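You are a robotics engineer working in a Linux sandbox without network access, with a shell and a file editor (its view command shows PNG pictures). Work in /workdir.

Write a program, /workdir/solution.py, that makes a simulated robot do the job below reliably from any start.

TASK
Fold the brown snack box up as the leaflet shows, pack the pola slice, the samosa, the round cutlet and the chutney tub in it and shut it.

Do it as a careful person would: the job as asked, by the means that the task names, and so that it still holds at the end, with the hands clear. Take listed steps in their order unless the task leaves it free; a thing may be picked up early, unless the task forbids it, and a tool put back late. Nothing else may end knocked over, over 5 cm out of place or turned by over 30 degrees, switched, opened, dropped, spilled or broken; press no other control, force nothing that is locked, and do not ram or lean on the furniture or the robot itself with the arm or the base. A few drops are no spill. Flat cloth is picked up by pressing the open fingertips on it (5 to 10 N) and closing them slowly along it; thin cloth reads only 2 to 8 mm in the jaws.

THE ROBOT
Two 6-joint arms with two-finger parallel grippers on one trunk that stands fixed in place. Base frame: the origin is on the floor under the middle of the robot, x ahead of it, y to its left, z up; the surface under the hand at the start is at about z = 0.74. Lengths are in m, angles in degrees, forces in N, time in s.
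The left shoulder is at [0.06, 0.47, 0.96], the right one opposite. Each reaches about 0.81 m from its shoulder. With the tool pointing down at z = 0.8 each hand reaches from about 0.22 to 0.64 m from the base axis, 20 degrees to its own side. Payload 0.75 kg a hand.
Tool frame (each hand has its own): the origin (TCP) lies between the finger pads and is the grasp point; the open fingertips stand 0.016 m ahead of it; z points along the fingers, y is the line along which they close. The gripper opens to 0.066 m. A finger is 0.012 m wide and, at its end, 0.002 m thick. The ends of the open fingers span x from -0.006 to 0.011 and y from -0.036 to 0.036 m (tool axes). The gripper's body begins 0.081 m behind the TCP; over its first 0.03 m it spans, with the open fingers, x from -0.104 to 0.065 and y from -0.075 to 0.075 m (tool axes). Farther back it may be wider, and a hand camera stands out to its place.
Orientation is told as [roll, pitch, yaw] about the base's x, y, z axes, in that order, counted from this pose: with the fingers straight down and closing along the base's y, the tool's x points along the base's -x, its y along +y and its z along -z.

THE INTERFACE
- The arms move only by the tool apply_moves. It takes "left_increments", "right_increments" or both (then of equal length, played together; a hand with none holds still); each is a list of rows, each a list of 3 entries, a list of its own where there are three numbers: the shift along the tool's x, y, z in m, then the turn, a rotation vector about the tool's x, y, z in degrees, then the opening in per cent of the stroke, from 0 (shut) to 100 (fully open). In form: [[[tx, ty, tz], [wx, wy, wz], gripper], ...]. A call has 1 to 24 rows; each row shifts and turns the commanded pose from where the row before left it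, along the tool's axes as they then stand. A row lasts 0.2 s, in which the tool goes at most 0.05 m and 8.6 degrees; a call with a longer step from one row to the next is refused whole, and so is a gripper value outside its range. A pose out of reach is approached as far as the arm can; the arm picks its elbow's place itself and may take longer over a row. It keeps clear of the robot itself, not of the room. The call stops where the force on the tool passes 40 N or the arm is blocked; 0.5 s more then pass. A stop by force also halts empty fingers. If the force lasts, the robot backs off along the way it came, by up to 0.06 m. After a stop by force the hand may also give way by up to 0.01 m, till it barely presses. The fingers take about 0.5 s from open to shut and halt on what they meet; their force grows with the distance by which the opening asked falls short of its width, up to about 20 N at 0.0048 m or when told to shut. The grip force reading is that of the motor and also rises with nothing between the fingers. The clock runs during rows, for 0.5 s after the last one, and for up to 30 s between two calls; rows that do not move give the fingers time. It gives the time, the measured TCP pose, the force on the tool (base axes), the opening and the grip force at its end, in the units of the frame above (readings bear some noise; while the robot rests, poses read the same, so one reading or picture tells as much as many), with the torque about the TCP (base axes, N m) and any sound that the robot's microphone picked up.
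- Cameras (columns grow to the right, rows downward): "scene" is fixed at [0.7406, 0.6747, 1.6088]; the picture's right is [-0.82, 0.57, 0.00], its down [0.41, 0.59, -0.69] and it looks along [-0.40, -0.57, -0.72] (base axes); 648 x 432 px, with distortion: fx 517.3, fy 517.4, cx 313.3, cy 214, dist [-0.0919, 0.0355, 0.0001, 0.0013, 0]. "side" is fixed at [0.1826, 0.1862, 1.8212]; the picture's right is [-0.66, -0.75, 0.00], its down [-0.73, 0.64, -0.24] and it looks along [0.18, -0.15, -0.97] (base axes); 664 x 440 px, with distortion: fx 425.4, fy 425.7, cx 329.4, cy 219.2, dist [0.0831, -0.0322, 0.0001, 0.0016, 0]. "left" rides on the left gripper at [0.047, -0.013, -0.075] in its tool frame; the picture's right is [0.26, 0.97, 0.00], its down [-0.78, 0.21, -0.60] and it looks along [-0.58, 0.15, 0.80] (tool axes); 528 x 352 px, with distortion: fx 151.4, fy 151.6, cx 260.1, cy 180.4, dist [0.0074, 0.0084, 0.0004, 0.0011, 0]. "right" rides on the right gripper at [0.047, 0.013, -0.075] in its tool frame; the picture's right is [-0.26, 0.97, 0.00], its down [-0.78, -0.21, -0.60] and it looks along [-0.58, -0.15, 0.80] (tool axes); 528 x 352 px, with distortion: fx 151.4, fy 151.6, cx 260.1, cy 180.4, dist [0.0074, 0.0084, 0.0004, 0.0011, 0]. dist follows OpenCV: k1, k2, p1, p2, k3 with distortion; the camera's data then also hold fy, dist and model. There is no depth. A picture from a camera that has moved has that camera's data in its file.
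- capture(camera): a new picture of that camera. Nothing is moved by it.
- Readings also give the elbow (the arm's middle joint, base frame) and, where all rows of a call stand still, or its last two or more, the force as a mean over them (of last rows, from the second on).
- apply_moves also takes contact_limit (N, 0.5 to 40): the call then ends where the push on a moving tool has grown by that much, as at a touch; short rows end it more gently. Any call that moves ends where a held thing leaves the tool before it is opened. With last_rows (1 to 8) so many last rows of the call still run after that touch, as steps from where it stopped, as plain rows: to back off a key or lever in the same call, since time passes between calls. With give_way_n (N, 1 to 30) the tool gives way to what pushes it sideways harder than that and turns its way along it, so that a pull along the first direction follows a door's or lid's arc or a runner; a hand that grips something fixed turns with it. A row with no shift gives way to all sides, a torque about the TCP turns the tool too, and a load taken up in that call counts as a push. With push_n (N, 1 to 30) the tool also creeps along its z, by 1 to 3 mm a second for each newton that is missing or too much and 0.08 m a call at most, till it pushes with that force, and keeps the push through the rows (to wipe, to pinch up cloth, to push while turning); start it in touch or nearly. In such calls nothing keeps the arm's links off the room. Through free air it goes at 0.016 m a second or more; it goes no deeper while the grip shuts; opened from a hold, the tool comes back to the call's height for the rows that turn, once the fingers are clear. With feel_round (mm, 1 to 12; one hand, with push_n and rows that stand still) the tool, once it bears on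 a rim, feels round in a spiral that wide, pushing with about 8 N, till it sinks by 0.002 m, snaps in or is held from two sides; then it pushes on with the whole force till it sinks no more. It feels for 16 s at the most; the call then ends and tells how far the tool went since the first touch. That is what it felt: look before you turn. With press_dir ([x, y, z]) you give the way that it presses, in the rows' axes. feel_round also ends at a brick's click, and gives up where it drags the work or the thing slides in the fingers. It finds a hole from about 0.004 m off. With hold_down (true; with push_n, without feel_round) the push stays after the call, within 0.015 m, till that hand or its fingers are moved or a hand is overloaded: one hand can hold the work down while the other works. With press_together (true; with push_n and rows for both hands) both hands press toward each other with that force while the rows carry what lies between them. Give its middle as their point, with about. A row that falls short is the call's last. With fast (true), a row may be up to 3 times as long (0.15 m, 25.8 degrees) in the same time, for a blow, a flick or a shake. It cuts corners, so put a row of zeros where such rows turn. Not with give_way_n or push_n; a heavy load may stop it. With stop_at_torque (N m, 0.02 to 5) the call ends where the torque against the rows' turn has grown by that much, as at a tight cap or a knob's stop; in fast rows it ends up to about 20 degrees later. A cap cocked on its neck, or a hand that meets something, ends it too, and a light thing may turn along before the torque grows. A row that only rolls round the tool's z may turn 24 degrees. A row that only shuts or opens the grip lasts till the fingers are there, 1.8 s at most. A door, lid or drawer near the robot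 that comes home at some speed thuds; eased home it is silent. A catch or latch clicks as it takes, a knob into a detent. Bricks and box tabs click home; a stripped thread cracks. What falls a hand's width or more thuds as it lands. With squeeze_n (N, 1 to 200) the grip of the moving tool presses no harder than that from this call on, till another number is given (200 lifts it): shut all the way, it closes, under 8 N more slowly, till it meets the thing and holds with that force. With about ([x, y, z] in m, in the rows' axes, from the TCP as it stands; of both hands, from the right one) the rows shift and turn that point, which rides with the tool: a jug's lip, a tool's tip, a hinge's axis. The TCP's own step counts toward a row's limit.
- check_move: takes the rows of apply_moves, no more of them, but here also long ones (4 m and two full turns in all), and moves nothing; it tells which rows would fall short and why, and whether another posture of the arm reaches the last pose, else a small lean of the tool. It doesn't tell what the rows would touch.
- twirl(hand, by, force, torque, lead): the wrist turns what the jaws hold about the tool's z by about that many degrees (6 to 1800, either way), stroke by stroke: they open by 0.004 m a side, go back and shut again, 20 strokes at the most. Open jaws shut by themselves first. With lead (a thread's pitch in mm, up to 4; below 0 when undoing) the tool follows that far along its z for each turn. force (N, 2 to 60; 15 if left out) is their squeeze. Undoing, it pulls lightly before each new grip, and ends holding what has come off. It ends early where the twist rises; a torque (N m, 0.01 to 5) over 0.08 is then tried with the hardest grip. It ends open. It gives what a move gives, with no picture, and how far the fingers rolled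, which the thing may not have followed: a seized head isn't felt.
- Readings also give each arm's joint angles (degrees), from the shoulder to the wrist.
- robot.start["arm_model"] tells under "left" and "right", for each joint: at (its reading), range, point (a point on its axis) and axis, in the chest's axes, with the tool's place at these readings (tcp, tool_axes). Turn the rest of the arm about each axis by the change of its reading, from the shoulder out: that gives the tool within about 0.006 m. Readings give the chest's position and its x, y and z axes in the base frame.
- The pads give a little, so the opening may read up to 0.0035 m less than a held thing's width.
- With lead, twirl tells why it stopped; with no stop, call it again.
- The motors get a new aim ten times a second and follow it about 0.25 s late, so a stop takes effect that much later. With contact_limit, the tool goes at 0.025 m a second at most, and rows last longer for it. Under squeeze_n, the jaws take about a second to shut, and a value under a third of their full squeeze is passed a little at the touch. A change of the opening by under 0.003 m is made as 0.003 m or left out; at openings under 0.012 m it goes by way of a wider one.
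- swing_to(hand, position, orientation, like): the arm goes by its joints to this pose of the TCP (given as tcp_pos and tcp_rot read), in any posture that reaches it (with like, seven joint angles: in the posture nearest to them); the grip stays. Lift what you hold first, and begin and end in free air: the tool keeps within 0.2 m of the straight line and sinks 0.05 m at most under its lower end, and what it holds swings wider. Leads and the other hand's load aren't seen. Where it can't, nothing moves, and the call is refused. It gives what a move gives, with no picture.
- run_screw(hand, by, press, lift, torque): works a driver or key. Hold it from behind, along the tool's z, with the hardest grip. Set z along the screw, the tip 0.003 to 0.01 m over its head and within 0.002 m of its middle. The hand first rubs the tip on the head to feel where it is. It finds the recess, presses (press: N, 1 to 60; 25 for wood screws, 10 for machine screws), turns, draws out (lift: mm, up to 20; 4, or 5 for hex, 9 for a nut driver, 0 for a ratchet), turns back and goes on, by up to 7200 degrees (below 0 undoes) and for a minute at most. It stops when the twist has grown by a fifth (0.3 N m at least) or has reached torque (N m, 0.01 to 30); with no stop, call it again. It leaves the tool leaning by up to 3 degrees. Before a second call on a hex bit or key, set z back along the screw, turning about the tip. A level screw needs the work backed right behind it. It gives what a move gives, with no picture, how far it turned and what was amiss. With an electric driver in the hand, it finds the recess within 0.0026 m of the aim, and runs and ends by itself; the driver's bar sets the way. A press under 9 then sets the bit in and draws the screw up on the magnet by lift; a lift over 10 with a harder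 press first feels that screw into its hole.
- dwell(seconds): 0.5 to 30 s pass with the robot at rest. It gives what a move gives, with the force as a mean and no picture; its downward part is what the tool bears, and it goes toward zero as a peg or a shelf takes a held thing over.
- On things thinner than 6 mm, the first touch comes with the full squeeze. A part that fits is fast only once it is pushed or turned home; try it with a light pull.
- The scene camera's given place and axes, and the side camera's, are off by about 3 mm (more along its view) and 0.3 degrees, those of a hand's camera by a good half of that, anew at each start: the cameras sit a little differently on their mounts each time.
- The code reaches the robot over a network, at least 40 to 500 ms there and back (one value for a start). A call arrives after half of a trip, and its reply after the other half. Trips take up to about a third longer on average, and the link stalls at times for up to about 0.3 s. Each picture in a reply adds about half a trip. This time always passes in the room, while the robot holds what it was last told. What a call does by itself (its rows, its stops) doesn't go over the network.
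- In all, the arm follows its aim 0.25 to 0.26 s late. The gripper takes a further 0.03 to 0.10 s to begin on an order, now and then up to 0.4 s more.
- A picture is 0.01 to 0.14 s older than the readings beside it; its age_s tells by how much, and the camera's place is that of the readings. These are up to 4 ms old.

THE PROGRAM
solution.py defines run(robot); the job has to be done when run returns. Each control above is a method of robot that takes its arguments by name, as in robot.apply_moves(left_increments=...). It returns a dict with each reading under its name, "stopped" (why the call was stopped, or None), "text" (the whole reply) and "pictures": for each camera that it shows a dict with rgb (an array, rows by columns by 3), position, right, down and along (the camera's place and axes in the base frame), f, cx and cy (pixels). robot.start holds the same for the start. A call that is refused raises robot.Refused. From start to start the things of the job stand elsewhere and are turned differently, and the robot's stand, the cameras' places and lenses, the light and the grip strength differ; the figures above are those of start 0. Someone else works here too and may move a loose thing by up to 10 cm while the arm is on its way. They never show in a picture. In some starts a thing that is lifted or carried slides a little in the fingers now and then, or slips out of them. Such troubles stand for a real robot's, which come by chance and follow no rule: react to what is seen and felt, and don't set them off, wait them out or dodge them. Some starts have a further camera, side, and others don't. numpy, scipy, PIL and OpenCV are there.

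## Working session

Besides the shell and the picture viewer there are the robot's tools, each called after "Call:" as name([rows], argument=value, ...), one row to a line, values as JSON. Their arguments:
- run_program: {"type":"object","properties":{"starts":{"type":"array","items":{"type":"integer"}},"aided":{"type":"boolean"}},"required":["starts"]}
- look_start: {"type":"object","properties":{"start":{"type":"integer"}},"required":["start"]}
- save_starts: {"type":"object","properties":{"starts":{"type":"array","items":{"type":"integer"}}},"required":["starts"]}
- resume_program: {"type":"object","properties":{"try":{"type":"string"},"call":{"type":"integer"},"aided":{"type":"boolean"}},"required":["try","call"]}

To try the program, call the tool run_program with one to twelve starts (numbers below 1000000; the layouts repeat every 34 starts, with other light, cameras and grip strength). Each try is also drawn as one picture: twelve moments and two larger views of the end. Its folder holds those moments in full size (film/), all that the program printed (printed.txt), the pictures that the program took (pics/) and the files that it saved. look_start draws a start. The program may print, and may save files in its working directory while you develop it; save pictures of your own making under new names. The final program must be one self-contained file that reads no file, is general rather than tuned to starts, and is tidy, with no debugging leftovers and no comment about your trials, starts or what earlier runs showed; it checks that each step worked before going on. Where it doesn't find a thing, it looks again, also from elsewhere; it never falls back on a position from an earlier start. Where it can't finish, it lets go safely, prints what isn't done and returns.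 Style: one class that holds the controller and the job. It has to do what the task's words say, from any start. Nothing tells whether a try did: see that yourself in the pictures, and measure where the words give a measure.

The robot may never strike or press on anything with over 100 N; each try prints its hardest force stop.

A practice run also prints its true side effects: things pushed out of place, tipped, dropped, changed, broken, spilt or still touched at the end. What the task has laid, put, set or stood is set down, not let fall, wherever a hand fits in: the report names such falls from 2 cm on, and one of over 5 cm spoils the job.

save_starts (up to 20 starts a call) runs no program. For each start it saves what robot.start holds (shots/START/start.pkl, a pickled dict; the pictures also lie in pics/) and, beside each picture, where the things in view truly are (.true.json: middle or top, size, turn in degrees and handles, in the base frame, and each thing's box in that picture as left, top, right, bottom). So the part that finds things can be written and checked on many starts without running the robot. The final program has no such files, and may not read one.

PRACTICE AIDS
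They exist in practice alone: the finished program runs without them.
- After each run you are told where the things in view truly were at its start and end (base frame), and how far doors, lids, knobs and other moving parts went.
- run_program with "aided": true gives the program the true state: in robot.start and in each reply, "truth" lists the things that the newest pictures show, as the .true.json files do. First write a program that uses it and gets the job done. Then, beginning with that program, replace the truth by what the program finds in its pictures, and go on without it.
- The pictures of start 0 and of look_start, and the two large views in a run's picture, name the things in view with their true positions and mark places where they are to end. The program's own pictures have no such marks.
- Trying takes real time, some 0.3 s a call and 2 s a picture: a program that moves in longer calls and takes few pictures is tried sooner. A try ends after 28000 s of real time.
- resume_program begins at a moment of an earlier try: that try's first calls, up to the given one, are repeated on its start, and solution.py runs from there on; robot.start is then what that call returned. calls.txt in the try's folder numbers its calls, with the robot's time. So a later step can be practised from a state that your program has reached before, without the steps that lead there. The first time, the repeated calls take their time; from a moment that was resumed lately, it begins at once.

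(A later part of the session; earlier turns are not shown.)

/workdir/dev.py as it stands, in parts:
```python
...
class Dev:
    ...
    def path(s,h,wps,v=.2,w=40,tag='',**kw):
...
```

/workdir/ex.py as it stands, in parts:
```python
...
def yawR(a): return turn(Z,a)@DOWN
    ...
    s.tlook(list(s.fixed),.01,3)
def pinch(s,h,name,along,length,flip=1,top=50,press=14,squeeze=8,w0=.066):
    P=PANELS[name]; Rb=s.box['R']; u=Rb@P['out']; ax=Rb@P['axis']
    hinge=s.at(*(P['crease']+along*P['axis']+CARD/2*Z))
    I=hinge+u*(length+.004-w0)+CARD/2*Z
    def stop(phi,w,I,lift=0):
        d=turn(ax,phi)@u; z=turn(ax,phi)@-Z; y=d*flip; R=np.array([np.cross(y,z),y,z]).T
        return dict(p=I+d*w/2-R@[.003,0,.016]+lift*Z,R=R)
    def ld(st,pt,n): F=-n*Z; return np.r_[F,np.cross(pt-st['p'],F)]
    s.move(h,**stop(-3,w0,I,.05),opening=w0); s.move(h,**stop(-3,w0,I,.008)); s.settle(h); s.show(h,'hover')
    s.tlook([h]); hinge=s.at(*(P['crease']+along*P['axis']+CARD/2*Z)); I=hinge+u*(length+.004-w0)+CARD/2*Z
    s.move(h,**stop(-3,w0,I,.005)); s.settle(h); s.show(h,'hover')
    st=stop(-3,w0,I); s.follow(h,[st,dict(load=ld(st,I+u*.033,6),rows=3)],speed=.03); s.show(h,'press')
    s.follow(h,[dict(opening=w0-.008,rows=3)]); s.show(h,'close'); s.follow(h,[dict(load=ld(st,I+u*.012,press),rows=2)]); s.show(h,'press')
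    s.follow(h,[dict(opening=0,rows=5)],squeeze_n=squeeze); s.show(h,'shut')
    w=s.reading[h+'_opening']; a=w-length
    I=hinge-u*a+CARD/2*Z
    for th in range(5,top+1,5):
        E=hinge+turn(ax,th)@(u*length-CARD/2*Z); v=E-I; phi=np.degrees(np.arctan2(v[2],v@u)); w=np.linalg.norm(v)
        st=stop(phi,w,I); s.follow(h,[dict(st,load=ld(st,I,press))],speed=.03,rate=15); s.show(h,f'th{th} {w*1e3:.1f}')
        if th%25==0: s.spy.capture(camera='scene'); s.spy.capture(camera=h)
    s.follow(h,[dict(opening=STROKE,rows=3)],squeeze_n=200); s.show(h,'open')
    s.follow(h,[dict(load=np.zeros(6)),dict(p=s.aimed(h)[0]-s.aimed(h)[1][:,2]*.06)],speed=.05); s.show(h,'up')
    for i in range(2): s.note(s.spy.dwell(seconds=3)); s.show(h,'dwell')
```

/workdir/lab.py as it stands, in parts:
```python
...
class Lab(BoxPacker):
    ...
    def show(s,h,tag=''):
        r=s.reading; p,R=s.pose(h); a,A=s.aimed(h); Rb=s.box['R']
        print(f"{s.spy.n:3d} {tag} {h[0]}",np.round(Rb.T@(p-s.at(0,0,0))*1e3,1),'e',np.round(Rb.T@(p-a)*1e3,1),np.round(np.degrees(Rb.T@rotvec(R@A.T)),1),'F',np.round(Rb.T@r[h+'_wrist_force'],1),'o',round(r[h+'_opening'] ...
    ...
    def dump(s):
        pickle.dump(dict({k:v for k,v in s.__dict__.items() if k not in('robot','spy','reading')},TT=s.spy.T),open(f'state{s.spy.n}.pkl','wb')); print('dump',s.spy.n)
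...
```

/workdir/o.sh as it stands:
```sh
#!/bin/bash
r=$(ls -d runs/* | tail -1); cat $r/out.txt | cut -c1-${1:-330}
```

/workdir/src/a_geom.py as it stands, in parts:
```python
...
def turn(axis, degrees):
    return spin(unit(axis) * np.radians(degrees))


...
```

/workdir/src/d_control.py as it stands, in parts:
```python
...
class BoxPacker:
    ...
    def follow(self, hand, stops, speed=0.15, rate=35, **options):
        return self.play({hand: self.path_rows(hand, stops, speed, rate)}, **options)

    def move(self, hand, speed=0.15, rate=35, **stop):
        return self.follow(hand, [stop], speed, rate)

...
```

Call:
resume_program(try="010_start3", call=16, aided=true)

```text
start 3: the program ran to its end; ended at 68 s after 29 calls; force stops 0; side effects: none; picture: runs/012_start3/film.png
truly, at the start (base frame, m): brown snack box middle [0.351, 0.113, 0.741], turned 0.0 degrees; pola slice middle [0.344, -0.199, 0.761], turned 71.0 degrees; brown snack box inside top [0.351, 0.115, 0.743], turned 0.0 degrees; samosa middle [0.422, -0.225, 0.759], turned 71.0 degrees; round cutlet middle [0.502, -0.253, 0.759], turned -109.0 degrees; chutney tub middle [0.58, -0.28, 0.761], turned 71.0 degrees; brown snack box front wall middle [0.35, -0.012, 0.741], turned to -0.0 degrees (shut 90.0, open 0.0); brown snack box wall top middle [0.35, -0.04, 0.741], turned to -0.0 degrees (shut 90.0, open 0.0); brown snack box left side middle [0.23, 0.114, 0.741], turned to 0.0 degrees (shut 90.0, open 0.0); brown snack box right side middle [0.471, 0.113, 0.741], turned to 0.0 degrees (shut 90.0, open 0.0); brown snack box inner wall middle [0.35, -0.067, 0.741], turned to 0.0 degrees (shut 90.0, open 0.0); brown snack box left front ear middle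 [0.23, -0.013, 0.741], turned to -0.0 degrees (shut 90.0, open 0.0); brown snack box right front ear middle [0.471, -0.015, 0.741], turned to -0.0 degrees (shut 90.0, open 0.0); brown snack box back wall middle [0.351, 0.239, 0.741], turned to -0.0 degrees (shut 90.0, open 0.0); small white board middle [0.462, -0.239, 0.745], turned 71.0 degrees; brown snack box left back ear middle [0.231, 0.239, 0.741], turned to 0.0 degrees (shut 90.0, open 0.0)
truly, at the end (base frame, m): brown snack box middle [0.347, 0.114, 0.741], turned 0.0 degrees; pola slice middle [0.344, -0.199, 0.761], turned 71.0 degrees; brown snack box inside top [0.347, 0.116, 0.743], turned 0.0 degrees; samosa middle [0.422, -0.225, 0.759], turned 71.0 degrees; round cutlet middle [0.502, -0.253, 0.759], turned -109.0 degrees; chutney tub middle [0.58, -0.28, 0.761], turned 71.0 degrees; brown snack box right side middle [0.467, 0.115, 0.742], turned to 0.3 degrees (shut 90.0, open 0.0); brown snack box right front ear middle [0.468, -0.013, 0.742], turned to 0.2 degrees (shut 90.0, open 0.0); brown snack box right back ear middle [0.467, 0.24, 0.742], turned to 0.5 degrees (shut 90.0, open 0.0); brown snack box front wall middle [0.347, -0.011, 0.742], turned to 0.3 degrees (shut 90.0, open 0.0); brown snack box back wall middle [0.346, 0.24, 0.741], turned to 0.0 degrees (shut 90.0, open 0.0); brown snack box wall top middle [0.347, -0.039, 0.742], turned to -0.0 degrees (shut 90.0, open 0.0); brown snack box left side middle [0.226, 0.114, 0.742], turned to 0.0 degrees (shut 90.0, open 0.0); brown snack box inner wall middle [0.347, -0.066, 0.742], turned to -0.0 degrees (shut 90.0, open 0.0); brown snack box left front ear middle [0.227, -0.013, 0.742], turned to 0.2 degrees (shut 90.0, open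 0.0); brown snack box left back ear middle [0.226, 0.239, 0.742], turned to 0.1 degrees (shut 90.0, open 0.0)
truly, parts that move: brown snack box front wall turns from 90 (shut) to 0 (open) degrees: -0 at the start, -0 to 0.3 on the way, 0.3 at the end; brown snack box wall top turns from 90 (shut) to 0 (open) degrees: -0 at the start, -0 to -0 on the way, -0 at the end; brown snack box left side turns from 90 (shut) to 0 (open) degrees: 0 at the start, 0 to 0 on the way, 0 at the end; brown snack box right side turns from 90 (shut) to 0 (open) degrees: 0 at the start, 0 to 9.6 on the way, 0.3 at the end; brown snack box inner wall turns from 90 (shut) to 0 (open) degrees: 0 at the start, 0 to 0 on the way, -0 at the end; brown snack box left front ear turns from 90 (shut) to 0 (open) degrees: -0 at the start, -0 to 0.2 on the way, 0.2 at the end; brown snack box right front ear turns from 90 (shut) to 0 (open) degrees: -0 at the start, -0 to 0.2 on the way, 0.2 at the end; brown snack box back wall turns from 90 (shut) to 0 (open) degrees: -0 at the start, -0 to 0.1 on the way, 0 at the end
```

```bash
cd /workdir; ./o.sh 200
```

```text
 18 hover l [115.5  -3.4  25.3] e [-0.3 -0.4  0.1] [-0.3 -0.   0.1] F [ 0.8 -0.6  0.8] o 66.0 0.1 T[0.351, 0.113, 0.741] 0.0 0 
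 19 fit6 78 0.67 d [5.1 4.1] -0.2  cam [[-0.4, -0.3, -0.7]]
 23 hover l [115.4  -2.5  22.7] e [-0.4  0.6  0.4] [-0.1  0.1 -0.2] F [-3.8  2.7  0.5] o 66.0 0.0 T[0.351, 0.113, 0.741] 0.0 0 
 24 press l [117.5  -4.1  17.5] e [ 1.8 -1.   0.3] [-0.4 -0.4 -0.2] F [ 0.4 -0.8  5.1] o 66.0 0.1 T[0.351, 0.113, 0.741] 0.0 0 
 25 close l [117.3  -4.2  17.5] e [ 1.6 -1.1  0.3] [-0.5 -0.3 -0.2] F [-0.7  0.3  5.9] o 58.6 1.6 T[0.353, 0.113, 0.741] 0.0 0 
 26 press l [117.3  -4.1  17.6] e [ 1.6 -1.   0.4] [-0.5 -0.3 -0.2] F [ 0.  -1.  12.3] o 58.6 1.8 T[0.353, 0.113, 0.741] 0.0 0 
 27 shut l [117.3  -4.1  17.5] e [ 1.6 -1.   0.3] [-0.5 -0.3 -0.2] F [-0.1 -0.1 14.8] o 58.3 8.8 T[0.353, 0.113, 0.741] 0.0 0 
 28 th5 58.3 l [115.6  -3.3  19.7] e [ 1.1 -0.3  0.1] [-0.3 -0.4 -0.1] F [ 4.9 -5.1  7.1] o 57.2 5.2 T[0.352, 0.114, 0.741] 0.0 0 fs=5.2
 29 th10 58.1 l [113.9  -2.   21.7] e [0.7 1.  0.1] [-0.3 -0.4  0.2] F [ 6.3 -5.1  6.3] o 56.0 6.5 T[0.351, 0.114, 0.741] 0.0 0 fs=9.6
 30 th15 57.8 l [111.3  -1.9  23.2] e [-0.3  1.1 -0.3] [-0.   0.   0.3] F [ 4.1 -3.   7.8] o 53.6 0.0 T[0.351, 0.114, 0.741] 0.0 0 
 31 th20 57.5 l [105.   -2.6  22.6] e [-4.9  0.4 -2.6] [0.3 0.8 0.1] F [ 0.4 -2.3  8.3] o 35.4 0.0 T[0.354, 0.114, 0.741] 1.0 0 
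 32 th25 57.1 l [100.8  -2.4  21. ] e [-7.3  0.6 -5.9] [0.3 1.  0.1] F [ 0.3 -1.8  5.3] o 17.6 0.1 T[0.359, 0.113, 0.741] 1.0 0 
 35 th30 56.7 l [99.6 -0.4 18.2] e [ -6.6   2.6 -10.1] [0.5 1.3 0.4] F [ 2.6 -3.   2.4] o 0.0 0.0 T[0.36, 0.112, 0.741] 1.0 0 
 36 th35 56.2 l [97.3  0.8 18. ] e [ -6.7   3.8 -11.6] [0.5 1.6 0.4] F [ 4.2 -3.7  0. ] o 0.0 0.1 T[0.36, 0.113, 0.741] 1.0 0 
 37 th40 55.6 l [94.4  2.4 17.7] e [ -7.4   5.4 -13.1] [0.7 1.8 0.7] F [ 3.7 -3.6 -0.7] o 0.0 0.0 T[0.359, 0.114, 0.741] 1.0 0 
 38 th45 55.0 l [92.1  3.8 17.4] e [ -7.3   6.8 -14.4] [0.5 1.9 0.9] F [ 3.1 -4.6 -0.8] o 0.0 0.0 T[0.358, 0.115, 0.741] 1.0 0 
 39 th50 54.4 l [88.6  5.2 16.7] e [ -8.4   8.2 -15.7] [0.5 1.9 1. ] F [ 3.6 -4.  -1.2] o 0.0 0.0 T[0.357, 0.115, 0.741] 1.0 0 
 42 open l [104.4   5.9  37. ] e [7.5 8.9 4.6] [-0.5 -0.5  1.5] F [ 3.1  2.2 12.7] o 64.3 0.0 T[0.349, 0.116, 0.741] 1.0 0 fbe=0.5
 43 up l [59.3 -2.8 81.3] e [-0.2  0.2  2. ] [-0.3 -0.1  0.1] F [ 3.1 -3.5 -2.2] o 66.0 0.0 T[0.347, 0.114, 0.741] 0.0 0 fbe=0.5
 44 dwell l [58.8 -2.4 81.4] e [-0.7  0.6  2.1] [-0.2 -0.1  0.2] F [ 2.8 -2.5 -2.1] o 66.0 0.0 T[0.347, 0.114, 0.741] 0.0 0 fbe=0.5
 45 dwell l [58.6 -2.  81.6] e [-0.9  1.   2.3] [-0.2 -0.1  0.1] F [ 2.6 -1.7 -2.4] o 66.0 0.1 T[0.347, 0.114, 0.741] 0.0 0 fbe=0.5
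```

```bash
cd /workdir; python3 - <<'E'
s=open('ex.py').read()
a=s.index("    for th in range(5,top+1,5):"); b=s.index("    s.follow(h,[dict(opening=STROKE,rows=3)]")
s=s[:a]+'''    sts=[]
    for th in range(5,top+1,5):
        E=hinge+turn(ax,th)@(u*length-CARD/2*Z); v=E-I; phi=np.degrees(np.arctan2(v[2],v@u)); w=np.linalg.norm(v)
        st=stop(phi,w,I); sts.append(dict(st,load=ld(st,I,press)))
        if th%15==0 or th==top: s.follow(h,sts,speed=.05,rate=30); sts=[]; s.show(h,f'th{th} {w*1e3:.1f}'); print('   tq',s.box['R'].T@s.reading[h+'_ft_torque'])
    s.spy.capture(camera='scene'); s.spy.capture(camera=h)
'''+s[b:]
open('ex.py','w').write(s)
E
cat > solution.py <<'E'
import sys; sys.path.insert(0,'/workdir')
from ex import *
def run(robot):
    s=Lab(robot,'010_start3',16)
    pinch(s,'left','far side',0,.0475,1,press=28,squeeze=15)
E
```

```text
(no output)
```

Call:
resume_program(try="010_start3", call=16, aided=true)

```text
start 3: the program ran to its end; ended at 60 s after 20 calls; force stops 1, the hardest at 40 N; side effects: none; picture: runs/013_start3/film.png
truly, at the start (base frame, m): brown snack box middle [0.351, 0.113, 0.741], turned 0.0 degrees; pola slice middle [0.344, -0.199, 0.761], turned 71.0 degrees; brown snack box inside top [0.351, 0.115, 0.743], turned 0.0 degrees; samosa middle [0.422, -0.225, 0.759], turned 71.0 degrees; round cutlet middle [0.502, -0.253, 0.759], turned -109.0 degrees; chutney tub middle [0.58, -0.28, 0.761], turned 71.0 degrees; brown snack box front wall middle [0.35, -0.012, 0.741], turned to -0.0 degrees (shut 90.0, open 0.0); brown snack box wall top middle [0.35, -0.04, 0.741], turned to -0.0 degrees (shut 90.0, open 0.0); brown snack box left side middle [0.23, 0.114, 0.741], turned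 to 0.0 degrees (shut 90.0, open 0.0); brown snack box right side middle [0.471, 0.113, 0.741], turned to 0.0 degrees (shut 90.0, open 0.0); brown snack box inner wall middle [0.35, -0.067, 0.741], turned to 0.0 degrees (shut 90.0, open 0.0); brown snack box left front ear middle [0.23, -0.013, 0.741], turned to -0.0 degrees (shut 90.0, open 0.0); brown snack box right front ear middle [0.471, -0.015, 0.741], turned to -0.0 degrees (shut 90.0, open 0.0); brown snack box back wall middle [0.351, 0.239, 0.741], turned to -0.0 degrees (shut 90.0, open 0.0); small white board middle [0.462, -0.239, 0.745], turned 71.0 degrees; brown snack box left back ear middle [0.231, 0.239, 0.741], turned to 0.0 degrees (shut 90.0, open 0.0)
truly, at the end (base frame, m): brown snack box middle [0.352, 0.117, 0.741], turned 0.0 degrees; pola slice middle [0.344, -0.199, 0.761], turned 71.0 degrees; brown snack box inside top [0.352, 0.119, 0.743], turned 0.0 degrees; samosa middle [0.422, -0.225, 0.759], turned 71.0 degrees; round cutlet middle [0.502, -0.253, 0.759], turned -109.0 degrees; chutney tub middle [0.58, -0.28, 0.761], turned 71.0 degrees; brown snack box right side middle [0.472, 0.118, 0.742], turned to 1.2 degrees (shut 90.0, open 0.0); brown snack box right back ear middle [0.471, 0.244, 0.742], turned to 0.5 degrees (shut 90.0, open 0.0); brown snack box right front ear middle [0.473, -0.009, 0.742], turned to 0.2 degrees (shut 90.0, open 0.0); brown snack box front wall middle [0.353, -0.008, 0.742], turned to 0.4 degrees (shut 90.0, open 0.0); brown snack box back wall middle [0.351, 0.243, 0.741], turned to -0.0 degrees (shut 90.0, open 0.0); brown snack box wall top middle [0.353, -0.036, 0.742], turned to -0.0 degrees (shut 90.0, open 0.0); brown snack box left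 side middle [0.231, 0.116, 0.742], turned to 0.1 degrees (shut 90.0, open 0.0); brown snack box inner wall middle [0.353, -0.063, 0.742], turned to -0.0 degrees (shut 90.0, open 0.0); brown snack box left back ear middle [0.23, 0.242, 0.742], turned to 0.3 degrees (shut 90.0, open 0.0); brown snack box left front ear middle [0.232, -0.011, 0.742], turned to 0.1 degrees (shut 90.0, open 0.0)
truly, parts that move: brown snack box front wall turns from 90 (shut) to 0 (open) degrees: -0 at the start, -0 to 0.4 on the way, 0.4 at the end; brown snack box wall top turns from 90 (shut) to 0 (open) degrees: -0 at the start, -0 to -0 on the way, -0 at the end; brown snack box left side turns from 90 (shut) to 0 (open) degrees: 0 at the start, 0 to 0.1 on the way, 0.1 at the end; brown snack box right side turns from 90 (shut) to 0 (open) degrees: 0 at the start, 0 to 14.9 on the way, 1.2 at the end; brown snack box inner wall turns from 90 (shut) to 0 (open) degrees: 0 at the start, 0 to 0 on the way, -0 at the end; brown snack box left front ear turns from 90 (shut) to 0 (open) degrees: -0 at the start, -0 to 0.1 on the way, 0.1 at the end; brown snack box right front ear turns from 90 (shut) to 0 (open) degrees: -0 at the start, -0 to 0.2 on the way, 0.2 at the end; brown snack box back wall turns from 90 (shut) to 0 (open) degrees: -0 at the start, -0 to 0.1 on the way, -0 at the end
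```

```bash
cd /workdir; ./o.sh 200
```

```text
 18 hover l [115.5  -3.4  25.5] e [-0.3 -0.4  0.3] [-0.3 -0.   0.1] F [ 0.8 -0.6  0.9] o 66.0 0.1 T[0.351, 0.113, 0.741] 0.0 0 
 19 fit6 79 0.68 d [5.  4.2] -0.2  cam [[-0.4, -0.3, -0.7]]
 22 hover l [116.6  -3.   21.6] e [ 0.8  0.1 -0.6] [-0.1  0.1  0.1] F [ 6.4 -5.  -2.9] o 66.0 0.1 T[0.351, 0.113, 0.741] 0.0 0 
 23 press l [117.3  -2.1  17.3] e [1.5 1.  0. ] [ 0.  -0.3 -0. ] F [-3.7  2.5  7.1] o 66.0 0.1 T[0.351, 0.113, 0.741] 0.0 0 
 24 close l [116.8  -2.1  17.3] e [1. 1. 0.] [ 0.1 -0.2 -0.1] F [-1.9  1.9  7.6] o 59.0 3.5 T[0.353, 0.113, 0.741] 0.0 0 
 25 press l [117.   -1.9  17.3] e [1.2 1.2 0. ] [ 0.1 -0.3 -0.1] F [-0.4  0.6 27. ] o 59.0 3.8 T[0.353, 0.113, 0.741] 0.0 0 
 26 shut l [116.9  -1.9  17.3] e [1.1 1.1 0.1] [ 0.2 -0.4 -0.1] F [ 0.8  0.6 28.4] o 58.6 16.0 T[0.353, 0.113, 0.741] 0.0 0 
 27 th15 58.1 l [113.   -1.5  23.5] e [1.5 1.5 0. ] [ 0.1 -0.1  0.1] F [ 4.8 -3.2 17.1] o 57.8 13.9 T[0.353, 0.113, 0.741] 0.0 0 fs=14.9
   tq [-0.0528  0.6898 -0.23  ]
 28 th30 57.0 l [98.  -0.7 23.1] e [-8.   2.3 -5.3] [-0.1  1.   0.9] F [-1.5  0.5 17.9] o 27.4 0.1 T[0.356, 0.113, 0.741] 0.0 0 fs=0.9
   tq [0.0592 0.1902 0.11  ]
 29 th45 55.3 l [87.1  0.8 17.2] e [-12.2   3.8 -14.6] [-0.1  2.2  1.3] F [ 3.3 -3.2  6.5] o 0.0 25.8 T[0.361, 0.113, 0.741] 1.0 0 fs=0.9
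   tq [-0.0098 -0.06   -0.04  ]
 30 th50 54.6 l [85.1  2.8 16.9] e [-11.7   5.8 -15.6] [-0.   2.9  1.7] F [ 2.2 -3.6  6.6] o 0.0 26.0 T[0.36, 0.115, 0.741] 1.0 0 fs=0.9
   tq [-0.0698 -0.0603 -0.05  ]
   !! 33 apply_moves stopped in row 1 (left hand): the force on the tool passed its limit at 40 N (the readings are from after the stop); the commanded pose is now the measured one []
 33 open l [99.7  5.4 35.3] e [0. 0. 0.] [0. 0. 0.] F [-1.  -0.5  1.7] o 59.3 0.0 T[0.352, 0.117, 0.741] 0.0 0 fs=1.2 fbe=0.5
 34 up l [64.9  1.9 91. ] e [ 2.1 -2.7  8.4] [-0.9 -1.2  0. ] F [ 2.  -2.7 -3.2] o 66.0 0.2 T[0.352, 0.117, 0.741] 0.0 0 fs=1.2 fbe=0.5
 35 dwell l [64.5  2.4 91.4] e [ 1.7 -2.2  8.8] [-0.9 -1.1  0.1] F [ 1.3 -3.4 -3.2] o 66.0 0.0 T[0.352, 0.117, 0.741] 0.0 0 fs=1.2 fbe=0.5
 36 dwell l [64.4  2.3 91.6] e [ 1.6 -2.3  9. ] [-0.9 -1.1  0. ] F [ 2.  -3.1 -1.9] o 66.0 0.1 T[0.352, 0.117, 0.741] 0.0 0 fs=1.2 fbe=0.5
```

```bash
cd /workdir; python3 - <<'E'
s=open('ex.py').read()
s=s.replace("def pinch(s,h,name,along,length,flip=1,top=50,","def pinch(s,h,name,along,length,flip=1,plan=None,rate=30,")
a=s.index("    sts=[]\n"); b=s.index("    s.follow(h,[dict(opening=STROKE,rows=3)]")
s=s[:a]+'''    s.dump()
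    for grp in plan:
        sts=[]
        for th in grp:
            E=hinge+turn(ax,th)@(u*length-CARD/2*Z); v=E-I; phi=np.degrees(np.arctan2(v[2],v@u)); w=np.linalg.norm(v)
            st=stop(phi,w,I); sts.append(dict(st,load=ld(st,I,press)))
        s.follow(h,sts,speed=.2,rate=rate); s.show(h,f'th{th} {w*1e3:.1f} tq {(s.box["R"].T@s.reading[h+"_ft_torque"])@P["axis"]:.2f}')
        if s.reading[h+'_opening']<.04: break
    s.spy.capture(camera='scene'); s.spy.capture(camera=h)
    s.follow(h,[dict(load=np.zeros(6))])
'''+s[b:]
s=s.replace("for i in range(2): s.note","for i in range(1): s.note")
open('ex.py','w').write(s)
E
cat > solution.py <<'E'
import sys; sys.path.insert(0,'/workdir')
from ex import *
def run(robot):
    s=Lab(robot,'010_start3',16)
    pinch(s,'left','far side',0,.0475,1,plan=[[4,8]]+[[8]]*8+[[t] for t in range(10,40,2)],press=28,squeeze=15)
E
```

```text
(no output)
```

Call:
resume_program(try="010_start3", call=16, aided=true)

```text
start 3: the program ran to its end; ended at 66 s after 30 calls; force stops 0; side effects: none; picture: runs/014_start3/film.png
truly, at the start (base frame, m): brown snack box middle [0.351, 0.113, 0.741], turned 0.0 degrees; pola slice middle [0.344, -0.199, 0.761], turned 71.0 degrees; brown snack box inside top [0.351, 0.115, 0.743], turned 0.0 degrees; samosa middle [0.422, -0.225, 0.759], turned 71.0 degrees; round cutlet middle [0.502, -0.253, 0.759], turned -109.0 degrees; chutney tub middle [0.58, -0.28, 0.761], turned 71.0 degrees; brown snack box front wall middle [0.35, -0.012, 0.741], turned to -0.0 degrees (shut 90.0, open 0.0); brown snack box wall top middle [0.35, -0.04, 0.741], turned to -0.0 degrees (shut 90.0, open 0.0); brown snack box left side middle [0.23, 0.114, 0.741],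 turned to 0.0 degrees (shut 90.0, open 0.0); brown snack box right side middle [0.471, 0.113, 0.741], turned to 0.0 degrees (shut 90.0, open 0.0); brown snack box inner wall middle [0.35, -0.067, 0.741], turned to 0.0 degrees (shut 90.0, open 0.0); brown snack box left front ear middle [0.23, -0.013, 0.741], turned to -0.0 degrees (shut 90.0, open 0.0); brown snack box right front ear middle [0.471, -0.015, 0.741], turned to -0.0 degrees (shut 90.0, open 0.0); brown snack box back wall middle [0.351, 0.239, 0.741], turned to -0.0 degrees (shut 90.0, open 0.0); small white board middle [0.462, -0.239, 0.745], turned 71.0 degrees; brown snack box left back ear middle [0.231, 0.239, 0.741], turned to 0.0 degrees (shut 90.0, open 0.0)
truly, at the end (base frame, m): brown snack box middle [0.364, 0.11, 0.741], turned 1.0 degrees; pola slice middle [0.344, -0.199, 0.761], turned 71.0 degrees; brown snack box inside top [0.364, 0.112, 0.743], turned 1.0 degrees; samosa middle [0.422, -0.225, 0.759], turned 71.0 degrees; round cutlet middle [0.502, -0.253, 0.759], turned -109.0 degrees; chutney tub middle [0.58, -0.28, 0.761], turned 71.0 degrees; brown snack box right side middle [0.485, 0.112, 0.742], turned to 0.6 degrees (shut 90.0, open 0.0); brown snack box right back ear middle [0.483, 0.237, 0.742], turned to 0.1 degrees (shut 90.0, open 0.0); brown snack box right front ear middle [0.486, -0.016, 0.742], turned to 0.0 degrees (shut 90.0, open 0.0); brown snack box back wall middle [0.363, 0.236, 0.741], turned to -0.0 degrees (shut 90.0, open 0.0); brown snack box front wall middle [0.366, -0.015, 0.742], turned to 0.0 degrees (shut 90.0, open 0.0); brown snack box wall top middle [0.366, -0.043, 0.742], turned to 0.0 degrees (shut 90.0, open 0.0); snack box leaflet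 middle [0.667, 0.153, 0.873], turned -89.0 degrees; brown snack box inner wall middle [0.366, -0.07, 0.742], turned to 0.0 degrees (shut 90.0, open 0.0); brown snack box left side middle [0.244, 0.109, 0.742], turned to 0.1 degrees (shut 90.0, open 0.0); brown snack box left back ear middle [0.243, 0.234, 0.742], turned to 0.0 degrees (shut 90.0, open 0.0)
truly, parts that move: brown snack box front wall turns from 90 (shut) to 0 (open) degrees: -0 at the start, -0 to -0 on the way, 0 at the end; brown snack box wall top turns from 90 (shut) to 0 (open) degrees: -0 at the start, -0 to -0 on the way, 0 at the end; brown snack box left side turns from 90 (shut) to 0 (open) degrees: 0 at the start, 0 to 0.1 on the way, 0.1 at the end; brown snack box right side turns from 90 (shut) to 0 (open) degrees: 0 at the start, 0 to 15.6 on the way, 0.6 at the end; brown snack box inner wall turns from 90 (shut) to 0 (open) degrees: 0 at the start, 0 to 0 on the way, 0 at the end; brown snack box left front ear turns from 90 (shut) to 0 (open) degrees: -0 at the start, -0 to -0 on the way, -0 at the end; brown snack box right front ear turns from 90 (shut) to 0 (open) degrees: -0 at the start, -0 to -0 on the way, 0 at the end; brown snack box back wall turns from 90 (shut) to 0 (open) degrees: -0 at the start, -0 to 0.1 on the way, -0 at the end
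```

```bash
cd /workdir; ./o.sh 200 | tail -n +7
```

```text
 26 shut l [116.9  -1.9  17.3] e [1.1 1.1 0.1] [ 0.2 -0.4 -0.1] F [ 0.8  0.6 28.4] o 58.6 16.0 T[0.353, 0.113, 0.741] 0.0 0 
dump 26
 27 th8 58.5 tq -0.61 l [115.   -1.7  20.8] e [1.4 1.3 0.1] [ 0.  -0.4 -0.1] F [ 4.4 -4.  16.6] o 58.3 15.3 T[0.353, 0.113, 0.741] 0.0 0 fs=8.3
 28 th8 58.5 tq -0.64 l [115.   -1.8  20.9] e [1.4 1.3 0.2] [ 0.  -0.5 -0.1] F [ 4.6 -4.7 16.3] o 58.3 15.2 T[0.353, 0.113, 0.741] 0.0 0 fs=8.5
 29 th8 58.5 tq -0.65 l [115.   -1.8  20.9] e [1.4 1.3 0.2] [ 0.  -0.5 -0.1] F [ 4.8 -4.1 16.5] o 58.3 15.1 T[0.353, 0.113, 0.741] 0.0 0 fs=8.5
 30 th8 58.5 tq -0.61 l [114.9  -1.8  21. ] e [1.4 1.3 0.2] [ 0.  -0.6 -0.1] F [ 5.1 -4.1 16.8] o 58.3 14.7 T[0.353, 0.113, 0.741] 0.0 0 fs=8.5
 31 th8 58.5 tq -0.60 l [114.8  -1.7  21. ] e [1.3 1.4 0.2] [ 0.  -0.6 -0.1] F [ 5.4 -4.3 16.3] o 58.3 15.1 T[0.353, 0.113, 0.741] 0.0 0 fs=8.5
 32 th8 58.5 tq -0.63 l [114.8  -1.7  21. ] e [1.3 1.4 0.2] [ 0.  -0.6 -0.1] F [ 5.2 -3.3 16.8] o 58.2 14.6 T[0.353, 0.113, 0.741] 0.0 0 fs=8.5
 33 th8 58.5 tq -0.58 l [114.8  -1.7  21. ] e [1.3 1.4 0.2] [ 0.  -0.6 -0.1] F [ 4.3 -4.  17. ] o 58.2 15.2 T[0.353, 0.113, 0.741] 0.0 0 fs=8.5
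 34 th8 58.5 tq -0.62 l [114.8  -1.7  21. ] e [1.3 1.4 0.2] [ 0.  -0.6 -0.1] F [ 5.  -4.5 15.8] o 58.2 14.9 T[0.353, 0.113, 0.741] 0.0 0 fs=8.5
 35 th8 58.5 tq -0.60 l [114.8  -1.7  21. ] e [1.3 1.4 0.2] [ 0.  -0.6 -0.1] F [ 5.3 -2.6 16.4] o 58.2 14.0 T[0.353, 0.113, 0.741] 0.0 0 fs=8.5
 36 th10 58.4 tq -0.67 l [114.5  -1.7  21.5] e [ 1.4  1.4 -0. ] [ 0.1 -0.2 -0.1] F [ 4.5 -3.6 16.3] o 58.1 14.3 T[0.353, 0.113, 0.741] 0.0 0 fs=10.1
 37 th12 58.3 tq -0.63 l [113.7  -1.6  22.4] e [1.3 1.5 0.1] [-0.2 -0.5 -0.1] F [ 6.2 -4.4 14.9] o 58.0 13.9 T[0.353, 0.113, 0.741] 0.0 0 fs=12.5
 38 th14 58.2 tq -0.63 l [113.2  -1.4  23.1] e [1.3 1.6 0. ] [-0.4 -0.3  0. ] F [ 7.6 -5.1 14.9] o 57.8 13.3 T[0.353, 0.113, 0.741] 0.0 0 fs=14.0
 39 th16 58.1 tq -0.63 l [112.4  -0.9  23.9] e [1.2 2.1 0.1] [-0.3 -0.3  0.3] F [ 7.2 -5.  14.8] o 57.7 12.9 T[0.353, 0.113, 0.741] 0.0 0 fs=15.6
 40 th18 57.9 tq -0.32 l [101.   -1.9  20.9] e [-9.5  1.1 -3.6] [0.7 0.9 0. ] F [-4.8  1.1 19.8] o 25.9 1.1 T[0.356, 0.113, 0.741] 0.0 0 fs=0.6
 44 open l [108.4  -3.3  26.1] e [-2.2 -0.3  1.5] [-0.1 -0.1  0.3] F [ 0.2 -1.4 -1. ] o 66.0 0.0 T[0.364, 0.11, 0.741] 1.0 0 fs=0.6
 45 up l [98.4 -2.4 83.9] e [0.  0.6 0.6] [-0.3 -0.1  0.5] F [ 4.5 -4.2 -2.8] o 66.0 0.1 T[0.364, 0.11, 0.741] 1.0 0 fs=0.6
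 46 dwell l [97.9 -2.2 84.2] e [-0.4  0.8  0.9] [-0.3  0.   0.4] F [ 4.6 -3.1 -1.8] o 66.0 0.1 T[0.364, 0.11, 0.741] 1.0 0 fs=0.6
```

```bash
cd /workdir; python3 - <<'E'
s=open('ex.py').read()
s=s.replace("sts.append(dict(st,load=ld(st,I,press)))","sts.append(dict(st,load=ld(st,I,press+min(th,8)*1.5)))")
open('ex.py','w').write(s)
E
cat > solution.py <<'E'
import sys; sys.path.insert(0,'/workdir')
from ex import *
def run(robot):
    s=Lab(robot,'010_start3',16)
    pinch(s,'left','far side',0,.0475,1,plan=[[4,8]]+[[t] for t in range(12,60,3)],press=30,squeeze=200)
E
```

```text
(no output)
```

Call:
resume_program(try="010_start3", call=16, aided=true)

```text
start 3: the program ran to its end; ended at 48 s after 18 calls; force stops 1, the hardest at 40 N; side effects: none; picture: runs/015_start3/film.png
truly, at the start (base frame, m): brown snack box middle [0.351, 0.113, 0.741], turned 0.0 degrees; pola slice middle [0.344, -0.199, 0.761], turned 71.0 degrees; brown snack box inside top [0.351, 0.115, 0.743], turned 0.0 degrees; samosa middle [0.422, -0.225, 0.759], turned 71.0 degrees; round cutlet middle [0.502, -0.253, 0.759], turned -109.0 degrees; chutney tub middle [0.58, -0.28, 0.761], turned 71.0 degrees; brown snack box front wall middle [0.35, -0.012, 0.741], turned to -0.0 degrees (shut 90.0, open 0.0); brown snack box wall top middle [0.35, -0.04, 0.741], turned to -0.0 degrees (shut 90.0, open 0.0); brown snack box left side middle [0.23, 0.114, 0.741], turned to 0.0 degrees (shut 90.0, open 0.0); brown snack box right side middle [0.471, 0.113, 0.741], turned to 0.0 degrees (shut 90.0, open 0.0); brown snack box inner wall middle [0.35, -0.067, 0.741], turned to 0.0 degrees (shut 90.0, open 0.0); brown snack box left front ear middle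 [0.23, -0.013, 0.741], turned to -0.0 degrees (shut 90.0, open 0.0); brown snack box right front ear middle [0.471, -0.015, 0.741], turned to -0.0 degrees (shut 90.0, open 0.0); brown snack box back wall middle [0.351, 0.239, 0.741], turned to -0.0 degrees (shut 90.0, open 0.0); small white board middle [0.462, -0.239, 0.745], turned 71.0 degrees; brown snack box left back ear middle [0.231, 0.239, 0.741], turned to 0.0 degrees (shut 90.0, open 0.0)
truly, at the end (base frame, m): brown snack box middle [0.327, 0.118, 0.742], turned -2.0 degrees; pola slice middle [0.344, -0.199, 0.761], turned 71.0 degrees; brown snack box inside top [0.327, 0.12, 0.743], turned -2.0 degrees; samosa middle [0.422, -0.225, 0.759], turned 71.0 degrees; round cutlet middle [0.502, -0.253, 0.759], turned -109.0 degrees; chutney tub middle [0.58, -0.28, 0.761], turned 71.0 degrees; brown snack box right side middle [0.448, 0.114, 0.742], turned to -0.0 degrees (shut 90.0, open 0.0); brown snack box right front ear middle [0.443, -0.014, 0.742], turned to 1.3 degrees (shut 90.0, open 0.0); brown snack box right back ear middle [0.452, 0.239, 0.742], turned to 1.3 degrees (shut 90.0, open 0.0); snack box leaflet middle [0.667, 0.153, 0.873], turned -89.0 degrees; brown snack box front wall middle [0.323, -0.008, 0.742], turned to 0.3 degrees (shut 90.0, open 0.0); brown snack box back wall middle [0.332, 0.244, 0.742], turned to -0.0 degrees (shut 90.0, open 0.0); brown snack box wall top middle [0.322, -0.035, 0.742], turned to 0.1 degrees (shut 90.0, open 0.0); brown snack box inner wall middle [0.321, -0.062, 0.742], turned to 0.0 degrees (shut 90.0, open 0.0); brown snack box right lid wing middle [0.447, 0.363, 0.742], turned to 0.0 degrees (shut 90.0, open 0.0); brown snack box left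 side middle [0.207, 0.122, 0.742], turned to 0.0 degrees (shut 90.0, open 0.0)
truly, parts that move: brown snack box front wall turns from 90 (shut) to 0 (open) degrees: -0 at the start, -0 to 0.7 on the way, 0.3 at the end; brown snack box wall top turns from 90 (shut) to 0 (open) degrees: -0 at the start, -0 to 0.1 on the way, 0.1 at the end; brown snack box left side turns from 90 (shut) to 0 (open) degrees: 0 at the start, 0 to 0 on the way, 0 at the end; brown snack box right side turns from 90 (shut) to 0 (open) degrees: 0 at the start, -0.2 to 0.2 on the way, -0 at the end; brown snack box inner wall turns from 90 (shut) to 0 (open) degrees: 0 at the start, 0 to 0 on the way, 0 at the end; brown snack box left front ear turns from 90 (shut) to 0 (open) degrees: -0 at the start, -0 to -0 on the way, -0 at the end; brown snack box right front ear turns from 90 (shut) to 0 (open) degrees: -0 at the start, -0 to 1.4 on the way, 1.3 at the end; brown snack box back wall turns from 90 (shut) to 0 (open) degrees: -0 at the start, -0 to 0.1 on the way, -0 at the end
```

```bash
cd /workdir; ./o.sh 200 | tail -n +7
```

```text
   !! 27 apply_moves stopped in row 1 (left hand): the force on the tool passed its limit at 40 N (the readings are from after the stop); the commanded pose is now the measured one []
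 27 shut l [118.4  -2.7  18.7] e [0. 0. 0.] [0. 0. 0.] F [-1.5  0.9  0.4] o 53.8 0.1 T[0.336, 0.115, 0.741] -1.0 0 front=0.7 ffe=0.9
dump 27
 28 th8 53.7 tq 0.02 l [118.4  -1.6  18.9] e [ 2.6  1.5 -1.9] [-0.3 -0.3 -0.1] F [ 6.6 -4.4 20.3] o 0.0 25.7 T[0.329, 0.117, 0.741] -2.0 0 ffe=1.4 fbe=1.3
 32 open l [116.2  -5.6  28.8] e [ 0.3 -2.6  8. ] [-1.  -0.8 -0.2] F [ 3.9 -4.  -1.5] o 65.9 0.1 T[0.327, 0.118, 0.742] -2.0 0 ffe=1.3 fbe=1.3
 33 up l [113.   -6.8  90.3] e [ 1.1 -3.7  9.6] [-1.3 -0.8  0.2] F [ 0.7  0.3 -2.8] o 65.9 0.0 T[0.327, 0.118, 0.742] -2.0 0 ffe=1.3 fbe=1.3
 34 dwell l [113.3  -7.2  91.5] e [ 1.4 -4.1 10.8] [-1.5 -0.8  0.1] F [-0.2  0.1 -1.2] o 65.9 0.0 T[0.327, 0.118, 0.742] -2.0 0 ffe=1.3 fbe=1.3
```

```bash
cd /workdir; python3 - <<'E'
s=open('ex.py').read()
s=s.replace("press+min(th,8)*1.5","press+min(th,8)*.8").replace("opening=w0-.008","opening=w0-.006")
open('ex.py','w').write(s)
E
cat > solution.py <<'E'
import sys; sys.path.insert(0,'/workdir')
from ex import *
def run(robot):
    s=Lab(robot,'010_start3',16)
    for top in (25,40,55):
        nm={25:'far front ear',40:'far back ear',55:'near front ear'}[top]
        if top==55: break
        s.move('left',p=s.at(.1,0,.12),R=yawR(0))
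        pinch(s,'left',nm,.004*(1 if top==25 else -1),.059 if top==25 else .056,-1 if top==25 else 1,plan=[[4,8]]+[[t] for t in range(15,51 if top==25 else 31,7)],press=16,squeeze=7)
E
```

```text
(no output)
```

Call:
resume_program(try="010_start3", call=16, aided=true)

```text
start 3: the program crashed; ended at 29 s after 1 calls; force stops 0; side effects: none; picture: runs/016_start3/film.png
truly, at the start (base frame, m): brown snack box middle [0.351, 0.113, 0.741], turned 0.0 degrees; pola slice middle [0.344, -0.199, 0.761], turned 71.0 degrees; brown snack box inside top [0.351, 0.115, 0.743], turned 0.0 degrees; samosa middle [0.422, -0.225, 0.759], turned 71.0 degrees; round cutlet middle [0.502, -0.253, 0.759], turned -109.0 degrees; chutney tub middle [0.58, -0.28, 0.761], turned 71.0 degrees; brown snack box front wall middle [0.35, -0.012, 0.741], turned to -0.0 degrees (shut 90.0, open 0.0); brown snack box wall top middle [0.35, -0.04, 0.741], turned to -0.0 degrees (shut 90.0, open 0.0); brown snack box left side middle [0.23, 0.114, 0.741], turned to 0.0 degrees (shut 90.0, open 0.0); brown snack box right side middle [0.471, 0.113, 0.741], turned to 0.0 degrees (shut 90.0, open 0.0); brown snack box inner wall middle [0.35, -0.067, 0.741], turned to 0.0 degrees (shut 90.0, open 0.0); brown snack box left front ear middle [0.23, -0.013, 0.741], turned to -0.0 degrees (shut 90.0, open 0.0); brown snack box right front ear middle [0.471, -0.015, 0.741], turned to -0.0 degrees (shut 90.0, open 0.0); brown snack box back wall middle [0.351, 0.239, 0.741], turned to -0.0 degrees (shut 90.0, open 0.0); small white board middle [0.462, -0.239, 0.745], turned 71.0 degrees; brown snack box left back ear middle [0.231, 0.239, 0.741], turned to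 0.0 degrees (shut 90.0, open 0.0)
truly, at the end (base frame, m): brown snack box middle [0.351, 0.113, 0.741], turned 0.0 degrees; pola slice middle [0.344, -0.199, 0.761], turned 71.0 degrees; brown snack box inside top [0.351, 0.115, 0.743], turned 0.0 degrees; samosa middle [0.422, -0.225, 0.759], turned 71.0 degrees; round cutlet middle [0.502, -0.253, 0.759], turned -109.0 degrees; chutney tub middle [0.58, -0.28, 0.761], turned 71.0 degrees; brown snack box right side middle [0.471, 0.113, 0.741], turned to 0.0 degrees (shut 90.0, open 0.0); brown snack box right back ear middle [0.472, 0.238, 0.741], turned to 0.0 degrees (shut 90.0, open 0.0); brown snack box right front ear middle [0.471, -0.015, 0.741], turned to -0.0 degrees (shut 90.0, open 0.0); brown snack box back wall middle [0.351, 0.239, 0.741], turned to -0.0 degrees (shut 90.0, open 0.0); brown snack box front wall middle [0.35, -0.012, 0.741], turned to -0.0 degrees (shut 90.0, open 0.0); snack box leaflet middle [0.667, 0.153, 0.873], turned -89.0 degrees; brown snack box wall top middle [0.35, -0.04, 0.741], turned to -0.0 degrees (shut 90.0, open 0.0); brown snack box inner wall middle [0.35, -0.067, 0.741], turned to 0.0 degrees (shut 90.0, open 0.0); brown snack box left side middle [0.23, 0.114, 0.741], turned to 0.0 degrees (shut 90.0, open 0.0); brown snack box right lid wing middle [0.463, 0.362, 0.741], turned to 0.0 degrees (shut 90.0, open 0.0)
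truly, parts that move: brown snack box front wall turns from 90 (shut) to 0 (open) degrees: -0 at the start, -0 to -0 on the way, -0 at the end; brown snack box wall top turns from 90 (shut) to 0 (open) degrees: -0 at the start, -0 to -0 on the way, -0 at the end; brown snack box left side turns from 90 (shut) to 0 (open) degrees: 0 at the start, 0 to 0 on the way, 0 at the end; brown snack box right side turns from 90 (shut) to 0 (open) degrees: 0 at the start, 0 to 0 on the way, 0 at the end; brown snack box inner wall turns from 90 (shut) to 0 (open) degrees: 0 at the start, 0 to 0 on the way, 0 at the end; brown snack box left front ear turns from 90 (shut) to 0 (open) degrees: -0 at the start, -0 to -0 on the way, -0 at the end; brown snack box right front ear turns from 90 (shut) to 0 (open) degrees: -0 at the start, -0 to -0 on the way, -0 at the end; brown snack box back wall turns from 90 (shut) to 0 (open) degrees: -0 at the start, -0 to -0 on the way, -0 at the end
Traceback (most recent call last):
  File "solution.py", line 9, in run
    pinch(s,'left',nm,.004*(1 if top==25 else -1),.059 if top==25 else .056,-1 if top==25 else 1,plan=[[4,8]]+[[t] for t in range(15,51 if top==25 else 31,7)],press=16,squeeze=7)
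    ~~~~~^^^^^^^^^^^^^^^^^^^^^^^^^^^^^^^^^^^^^^^^^^^^^^^^^^^^^^^^^^^^^^^^^^^^^^^^^^^^^^^^^^^^^^^^^^^^^^^^^^^^^^^^^^^^^^^^^^^^^^^^^^^^^^^^^^^^^^^^^^^^^^^^^^^^^^^^^^^^^^^^^^^^^^^^^
  File "/workdir/ex.py", line 26, in pinch
    s.move(h,**stop(-3,w0,I,.05),opening=w0); s.move(h,**stop(-3,w0,I,.008)); s.settle(h); s.show(h,'hover')
    ~~~~~~^^^^^^^^^^^^^^^^^^^^^^^^^^^^^^^^^^
  File "<string>", line 553, in move
  File "<string>", line 550, in follow
  File "<string>", line 544, in path_rows
lab.Failure: the left arm cannot reach [ 0.474 -0.014  0.807]
```

```bash
cd /workdir; ./o.sh 200
```

```text
(no output)
```

```bash
cd /workdir; cat > solution.py <<'E'
import sys; sys.path.insert(0,'/workdir')
from ex import *
def run(robot):
    s=Lab(robot,'010_start3',16)
    s.move('left',p=s.at(.1,0.1,.12),R=yawR(0))
    pinch(s,'left','far back ear',-.004,.056,1,plan=[[4,8]]+[[t] for t in range(15,51,7)],press=16,squeeze=7)
E
```

```text
(no output)
```

Call:
resume_program(try="010_start3", call=16, aided=true)

```text
start 3: the program ran to its end; ended at 60 s after 22 calls; force stops 0; side effects: none; picture: runs/017_start3/film.png
truly, at the start (base frame, m): brown snack box middle [0.351, 0.113, 0.741], turned 0.0 degrees; pola slice middle [0.344, -0.199, 0.761], turned 71.0 degrees; brown snack box inside top [0.351, 0.115, 0.743], turned 0.0 degrees; samosa middle [0.422, -0.225, 0.759], turned 71.0 degrees; round cutlet middle [0.502, -0.253, 0.759], turned -109.0 degrees; chutney tub middle [0.58, -0.28, 0.761], turned 71.0 degrees; brown snack box front wall middle [0.35, -0.012, 0.741], turned to -0.0 degrees (shut 90.0, open 0.0); brown snack box wall top middle [0.35, -0.04, 0.741], turned to -0.0 degrees (shut 90.0, open 0.0); brown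 snack box left side middle [0.23, 0.114, 0.741], turned to 0.0 degrees (shut 90.0, open 0.0); brown snack box right side middle [0.471, 0.113, 0.741], turned to 0.0 degrees (shut 90.0, open 0.0); brown snack box inner wall middle [0.35, -0.067, 0.741], turned to 0.0 degrees (shut 90.0, open 0.0); brown snack box left front ear middle [0.23, -0.013, 0.741], turned to -0.0 degrees (shut 90.0, open 0.0); brown snack box right front ear middle [0.471, -0.015, 0.741], turned to -0.0 degrees (shut 90.0, open 0.0); brown snack box back wall middle [0.351, 0.239, 0.741], turned to -0.0 degrees (shut 90.0, open 0.0); small white board middle [0.462, -0.239, 0.745], turned 71.0 degrees; brown snack box left back ear middle [0.231, 0.239, 0.741], turned to 0.0 degrees (shut 90.0, open 0.0)
truly, at the end (base frame, m): brown snack box middle [0.351, 0.109, 0.742], turned -2.0 degrees; pola slice middle [0.344, -0.199, 0.761], turned 71.0 degrees; brown snack box inside top [0.351, 0.11, 0.743], turned -2.0 degrees; samosa middle [0.422, -0.225, 0.759], turned 71.0 degrees; round cutlet middle [0.502, -0.253, 0.759], turned -109.0 degrees; chutney tub middle [0.58, -0.28, 0.761], turned 71.0 degrees; brown snack box right back ear middle [0.475, 0.23, 0.742], turned to 0.0 degrees (shut 90.0, open 0.0); brown snack box back wall middle [0.354, 0.234, 0.742], turned to 0.0 degrees (shut 90.0, open 0.0); brown snack box right lid wing middle [0.469, 0.355, 0.742], turned to 0.0 degrees (shut 90.0, open 0.0); brown snack box right side middle [0.471, 0.105, 0.742], turned to -0.0 degrees (shut 90.0, open 0.0); brown snack box lid middle [0.358, 0.355, 0.742], turned to -0.0 degrees (shut 90.0, open 0.0); snack box leaflet middle [0.667, 0.153, 0.873], turned -89.0 degrees; brown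 snack box left back ear middle [0.234, 0.238, 0.742], turned to 0.1 degrees (shut 90.0, open 0.0); brown snack box right front ear middle [0.467, -0.022, 0.742], turned to 0.1 degrees (shut 90.0, open 0.0); brown snack box left lid wing middle [0.247, 0.362, 0.742], turned to 0.0 degrees (shut 90.0, open 0.0); brown snack box lid flap middle [0.361, 0.471, 0.741], turned to 0.0 degrees (shut 90.0, open 0.0)
truly, parts that move: brown snack box front wall turns from 90 (shut) to 0 (open) degrees: -0 at the start, -0 to -0 on the way, -0 at the end; brown snack box wall top turns from 90 (shut) to 0 (open) degrees: -0 at the start, -0 to -0 on the way, -0 at the end; brown snack box left side turns from 90 (shut) to 0 (open) degrees: 0 at the start, 0 to 0 on the way, -0 at the end; brown snack box right side turns from 90 (shut) to 0 (open) degrees: 0 at the start, 0 to 0 on the way, -0 at the end; brown snack box inner wall turns from 90 (shut) to 0 (open) degrees: 0 at the start, 0 to 0 on the way, 0 at the end; brown snack box left front ear turns from 90 (shut) to 0 (open) degrees: -0 at the start, -0 to -0 on the way, -0 at the end; brown snack box right front ear turns from 90 (shut) to 0 (open) degrees: -0 at the start, -0 to 0.1 on the way, 0.1 at the end; brown snack box back wall turns from 90 (shut) to 0 (open) degrees: -0 at the start, -0 to 0.1 on the way, 0 at the end
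```

```bash
cd /workdir; ./o.sh 200
```

```text
 23 hover l [118.7 127.1  26. ] e [-0.3  0.9  0.7] [0.  0.2 0.2] F [-0.8 -0.1  1.5] o 66.0 0.1 T[0.351, 0.113, 0.741] 0.0 0 
 24 fit6 47 0.48 d [3.8 3.2] -0.2  cam [[0.0, -0.0, -0.5]]
 27 hover l [119.3 126.4  23. ] e [0.2 0.1 0.8] [-0.1 -0.2  0.1] F [ 4.8 -1.3 -3.1] o 66.0 0.0 T[0.351, 0.113, 0.741] 0.0 0 
 28 press l [117.7 127.   18.3] e [-1.4  0.7  1.1] [-0.1  0.   0.1] F [0.6 0.7 9.8] o 66.0 0.0 T[0.351, 0.114, 0.741] 0.0 0 
 29 close l [118.1 129.8  17.9] e [-0.9  3.5  0.6] [0.2 0.2 0.3] F [-0.2  2.1 12.5] o 60.2 0.9 T[0.351, 0.114, 0.741] 0.0 0 
 30 press l [118.2 130.   17.9] e [-0.8  3.7  0.7] [0.4 0.1 0.2] F [-2.9  1.2 21.1] o 59.9 0.1 T[0.351, 0.114, 0.741] 0.0 0 
 31 shut l [118.1 130.3  17.8] e [-0.9  4.   0.6] [0.4 0.1 0.3] F [-1.4  1.2 21.9] o 56.0 5.9 T[0.351, 0.115, 0.741] 0.0 0 
dump 31
 32 th8 55.9 tq -0.51 l [117.7 120.1  20.9] e [-1.3 -4.8 -0.4] [-0.  -0.3 -0.1] F [-1.7 -0.2 19.8] o 39.1 0.4 T[0.351, 0.116, 0.741] 0.0 0 
 36 open l [122.9 125.9  22.2] e [3.8 1.  0.8] [ 0.1 -0.4  0.6] F [1.  0.7 3.4] o 65.6 0.1 T[0.351, 0.109, 0.741] -2.0 0 
 37 up l [118.3 119.4  83.2] e [-0.7 -0.4  2.1] [0.1 0.1 0.1] F [ 0.8  0.5 -2.9] o 65.9 0.1 T[0.351, 0.109, 0.742] -2.0 0 
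 38 dwell l [118.7 119.   84.4] e [-0.3 -0.8  3.2] [-0.  0. -0.] F [ 1.3 -1.1 -2.1] o 65.9 0.1 T[0.351, 0.109, 0.742] -2.0 0 
```

```bash
cd /workdir; python3 - <<'E'
s=open('ex.py').read()
s=s.replace("stop(-3,","stop(-1.8,").replace("I+u*.033,6","I,8").replace("I+u*.012,press","I,press")
open('ex.py','w').write(s)
E
```

```text
(no output)
```

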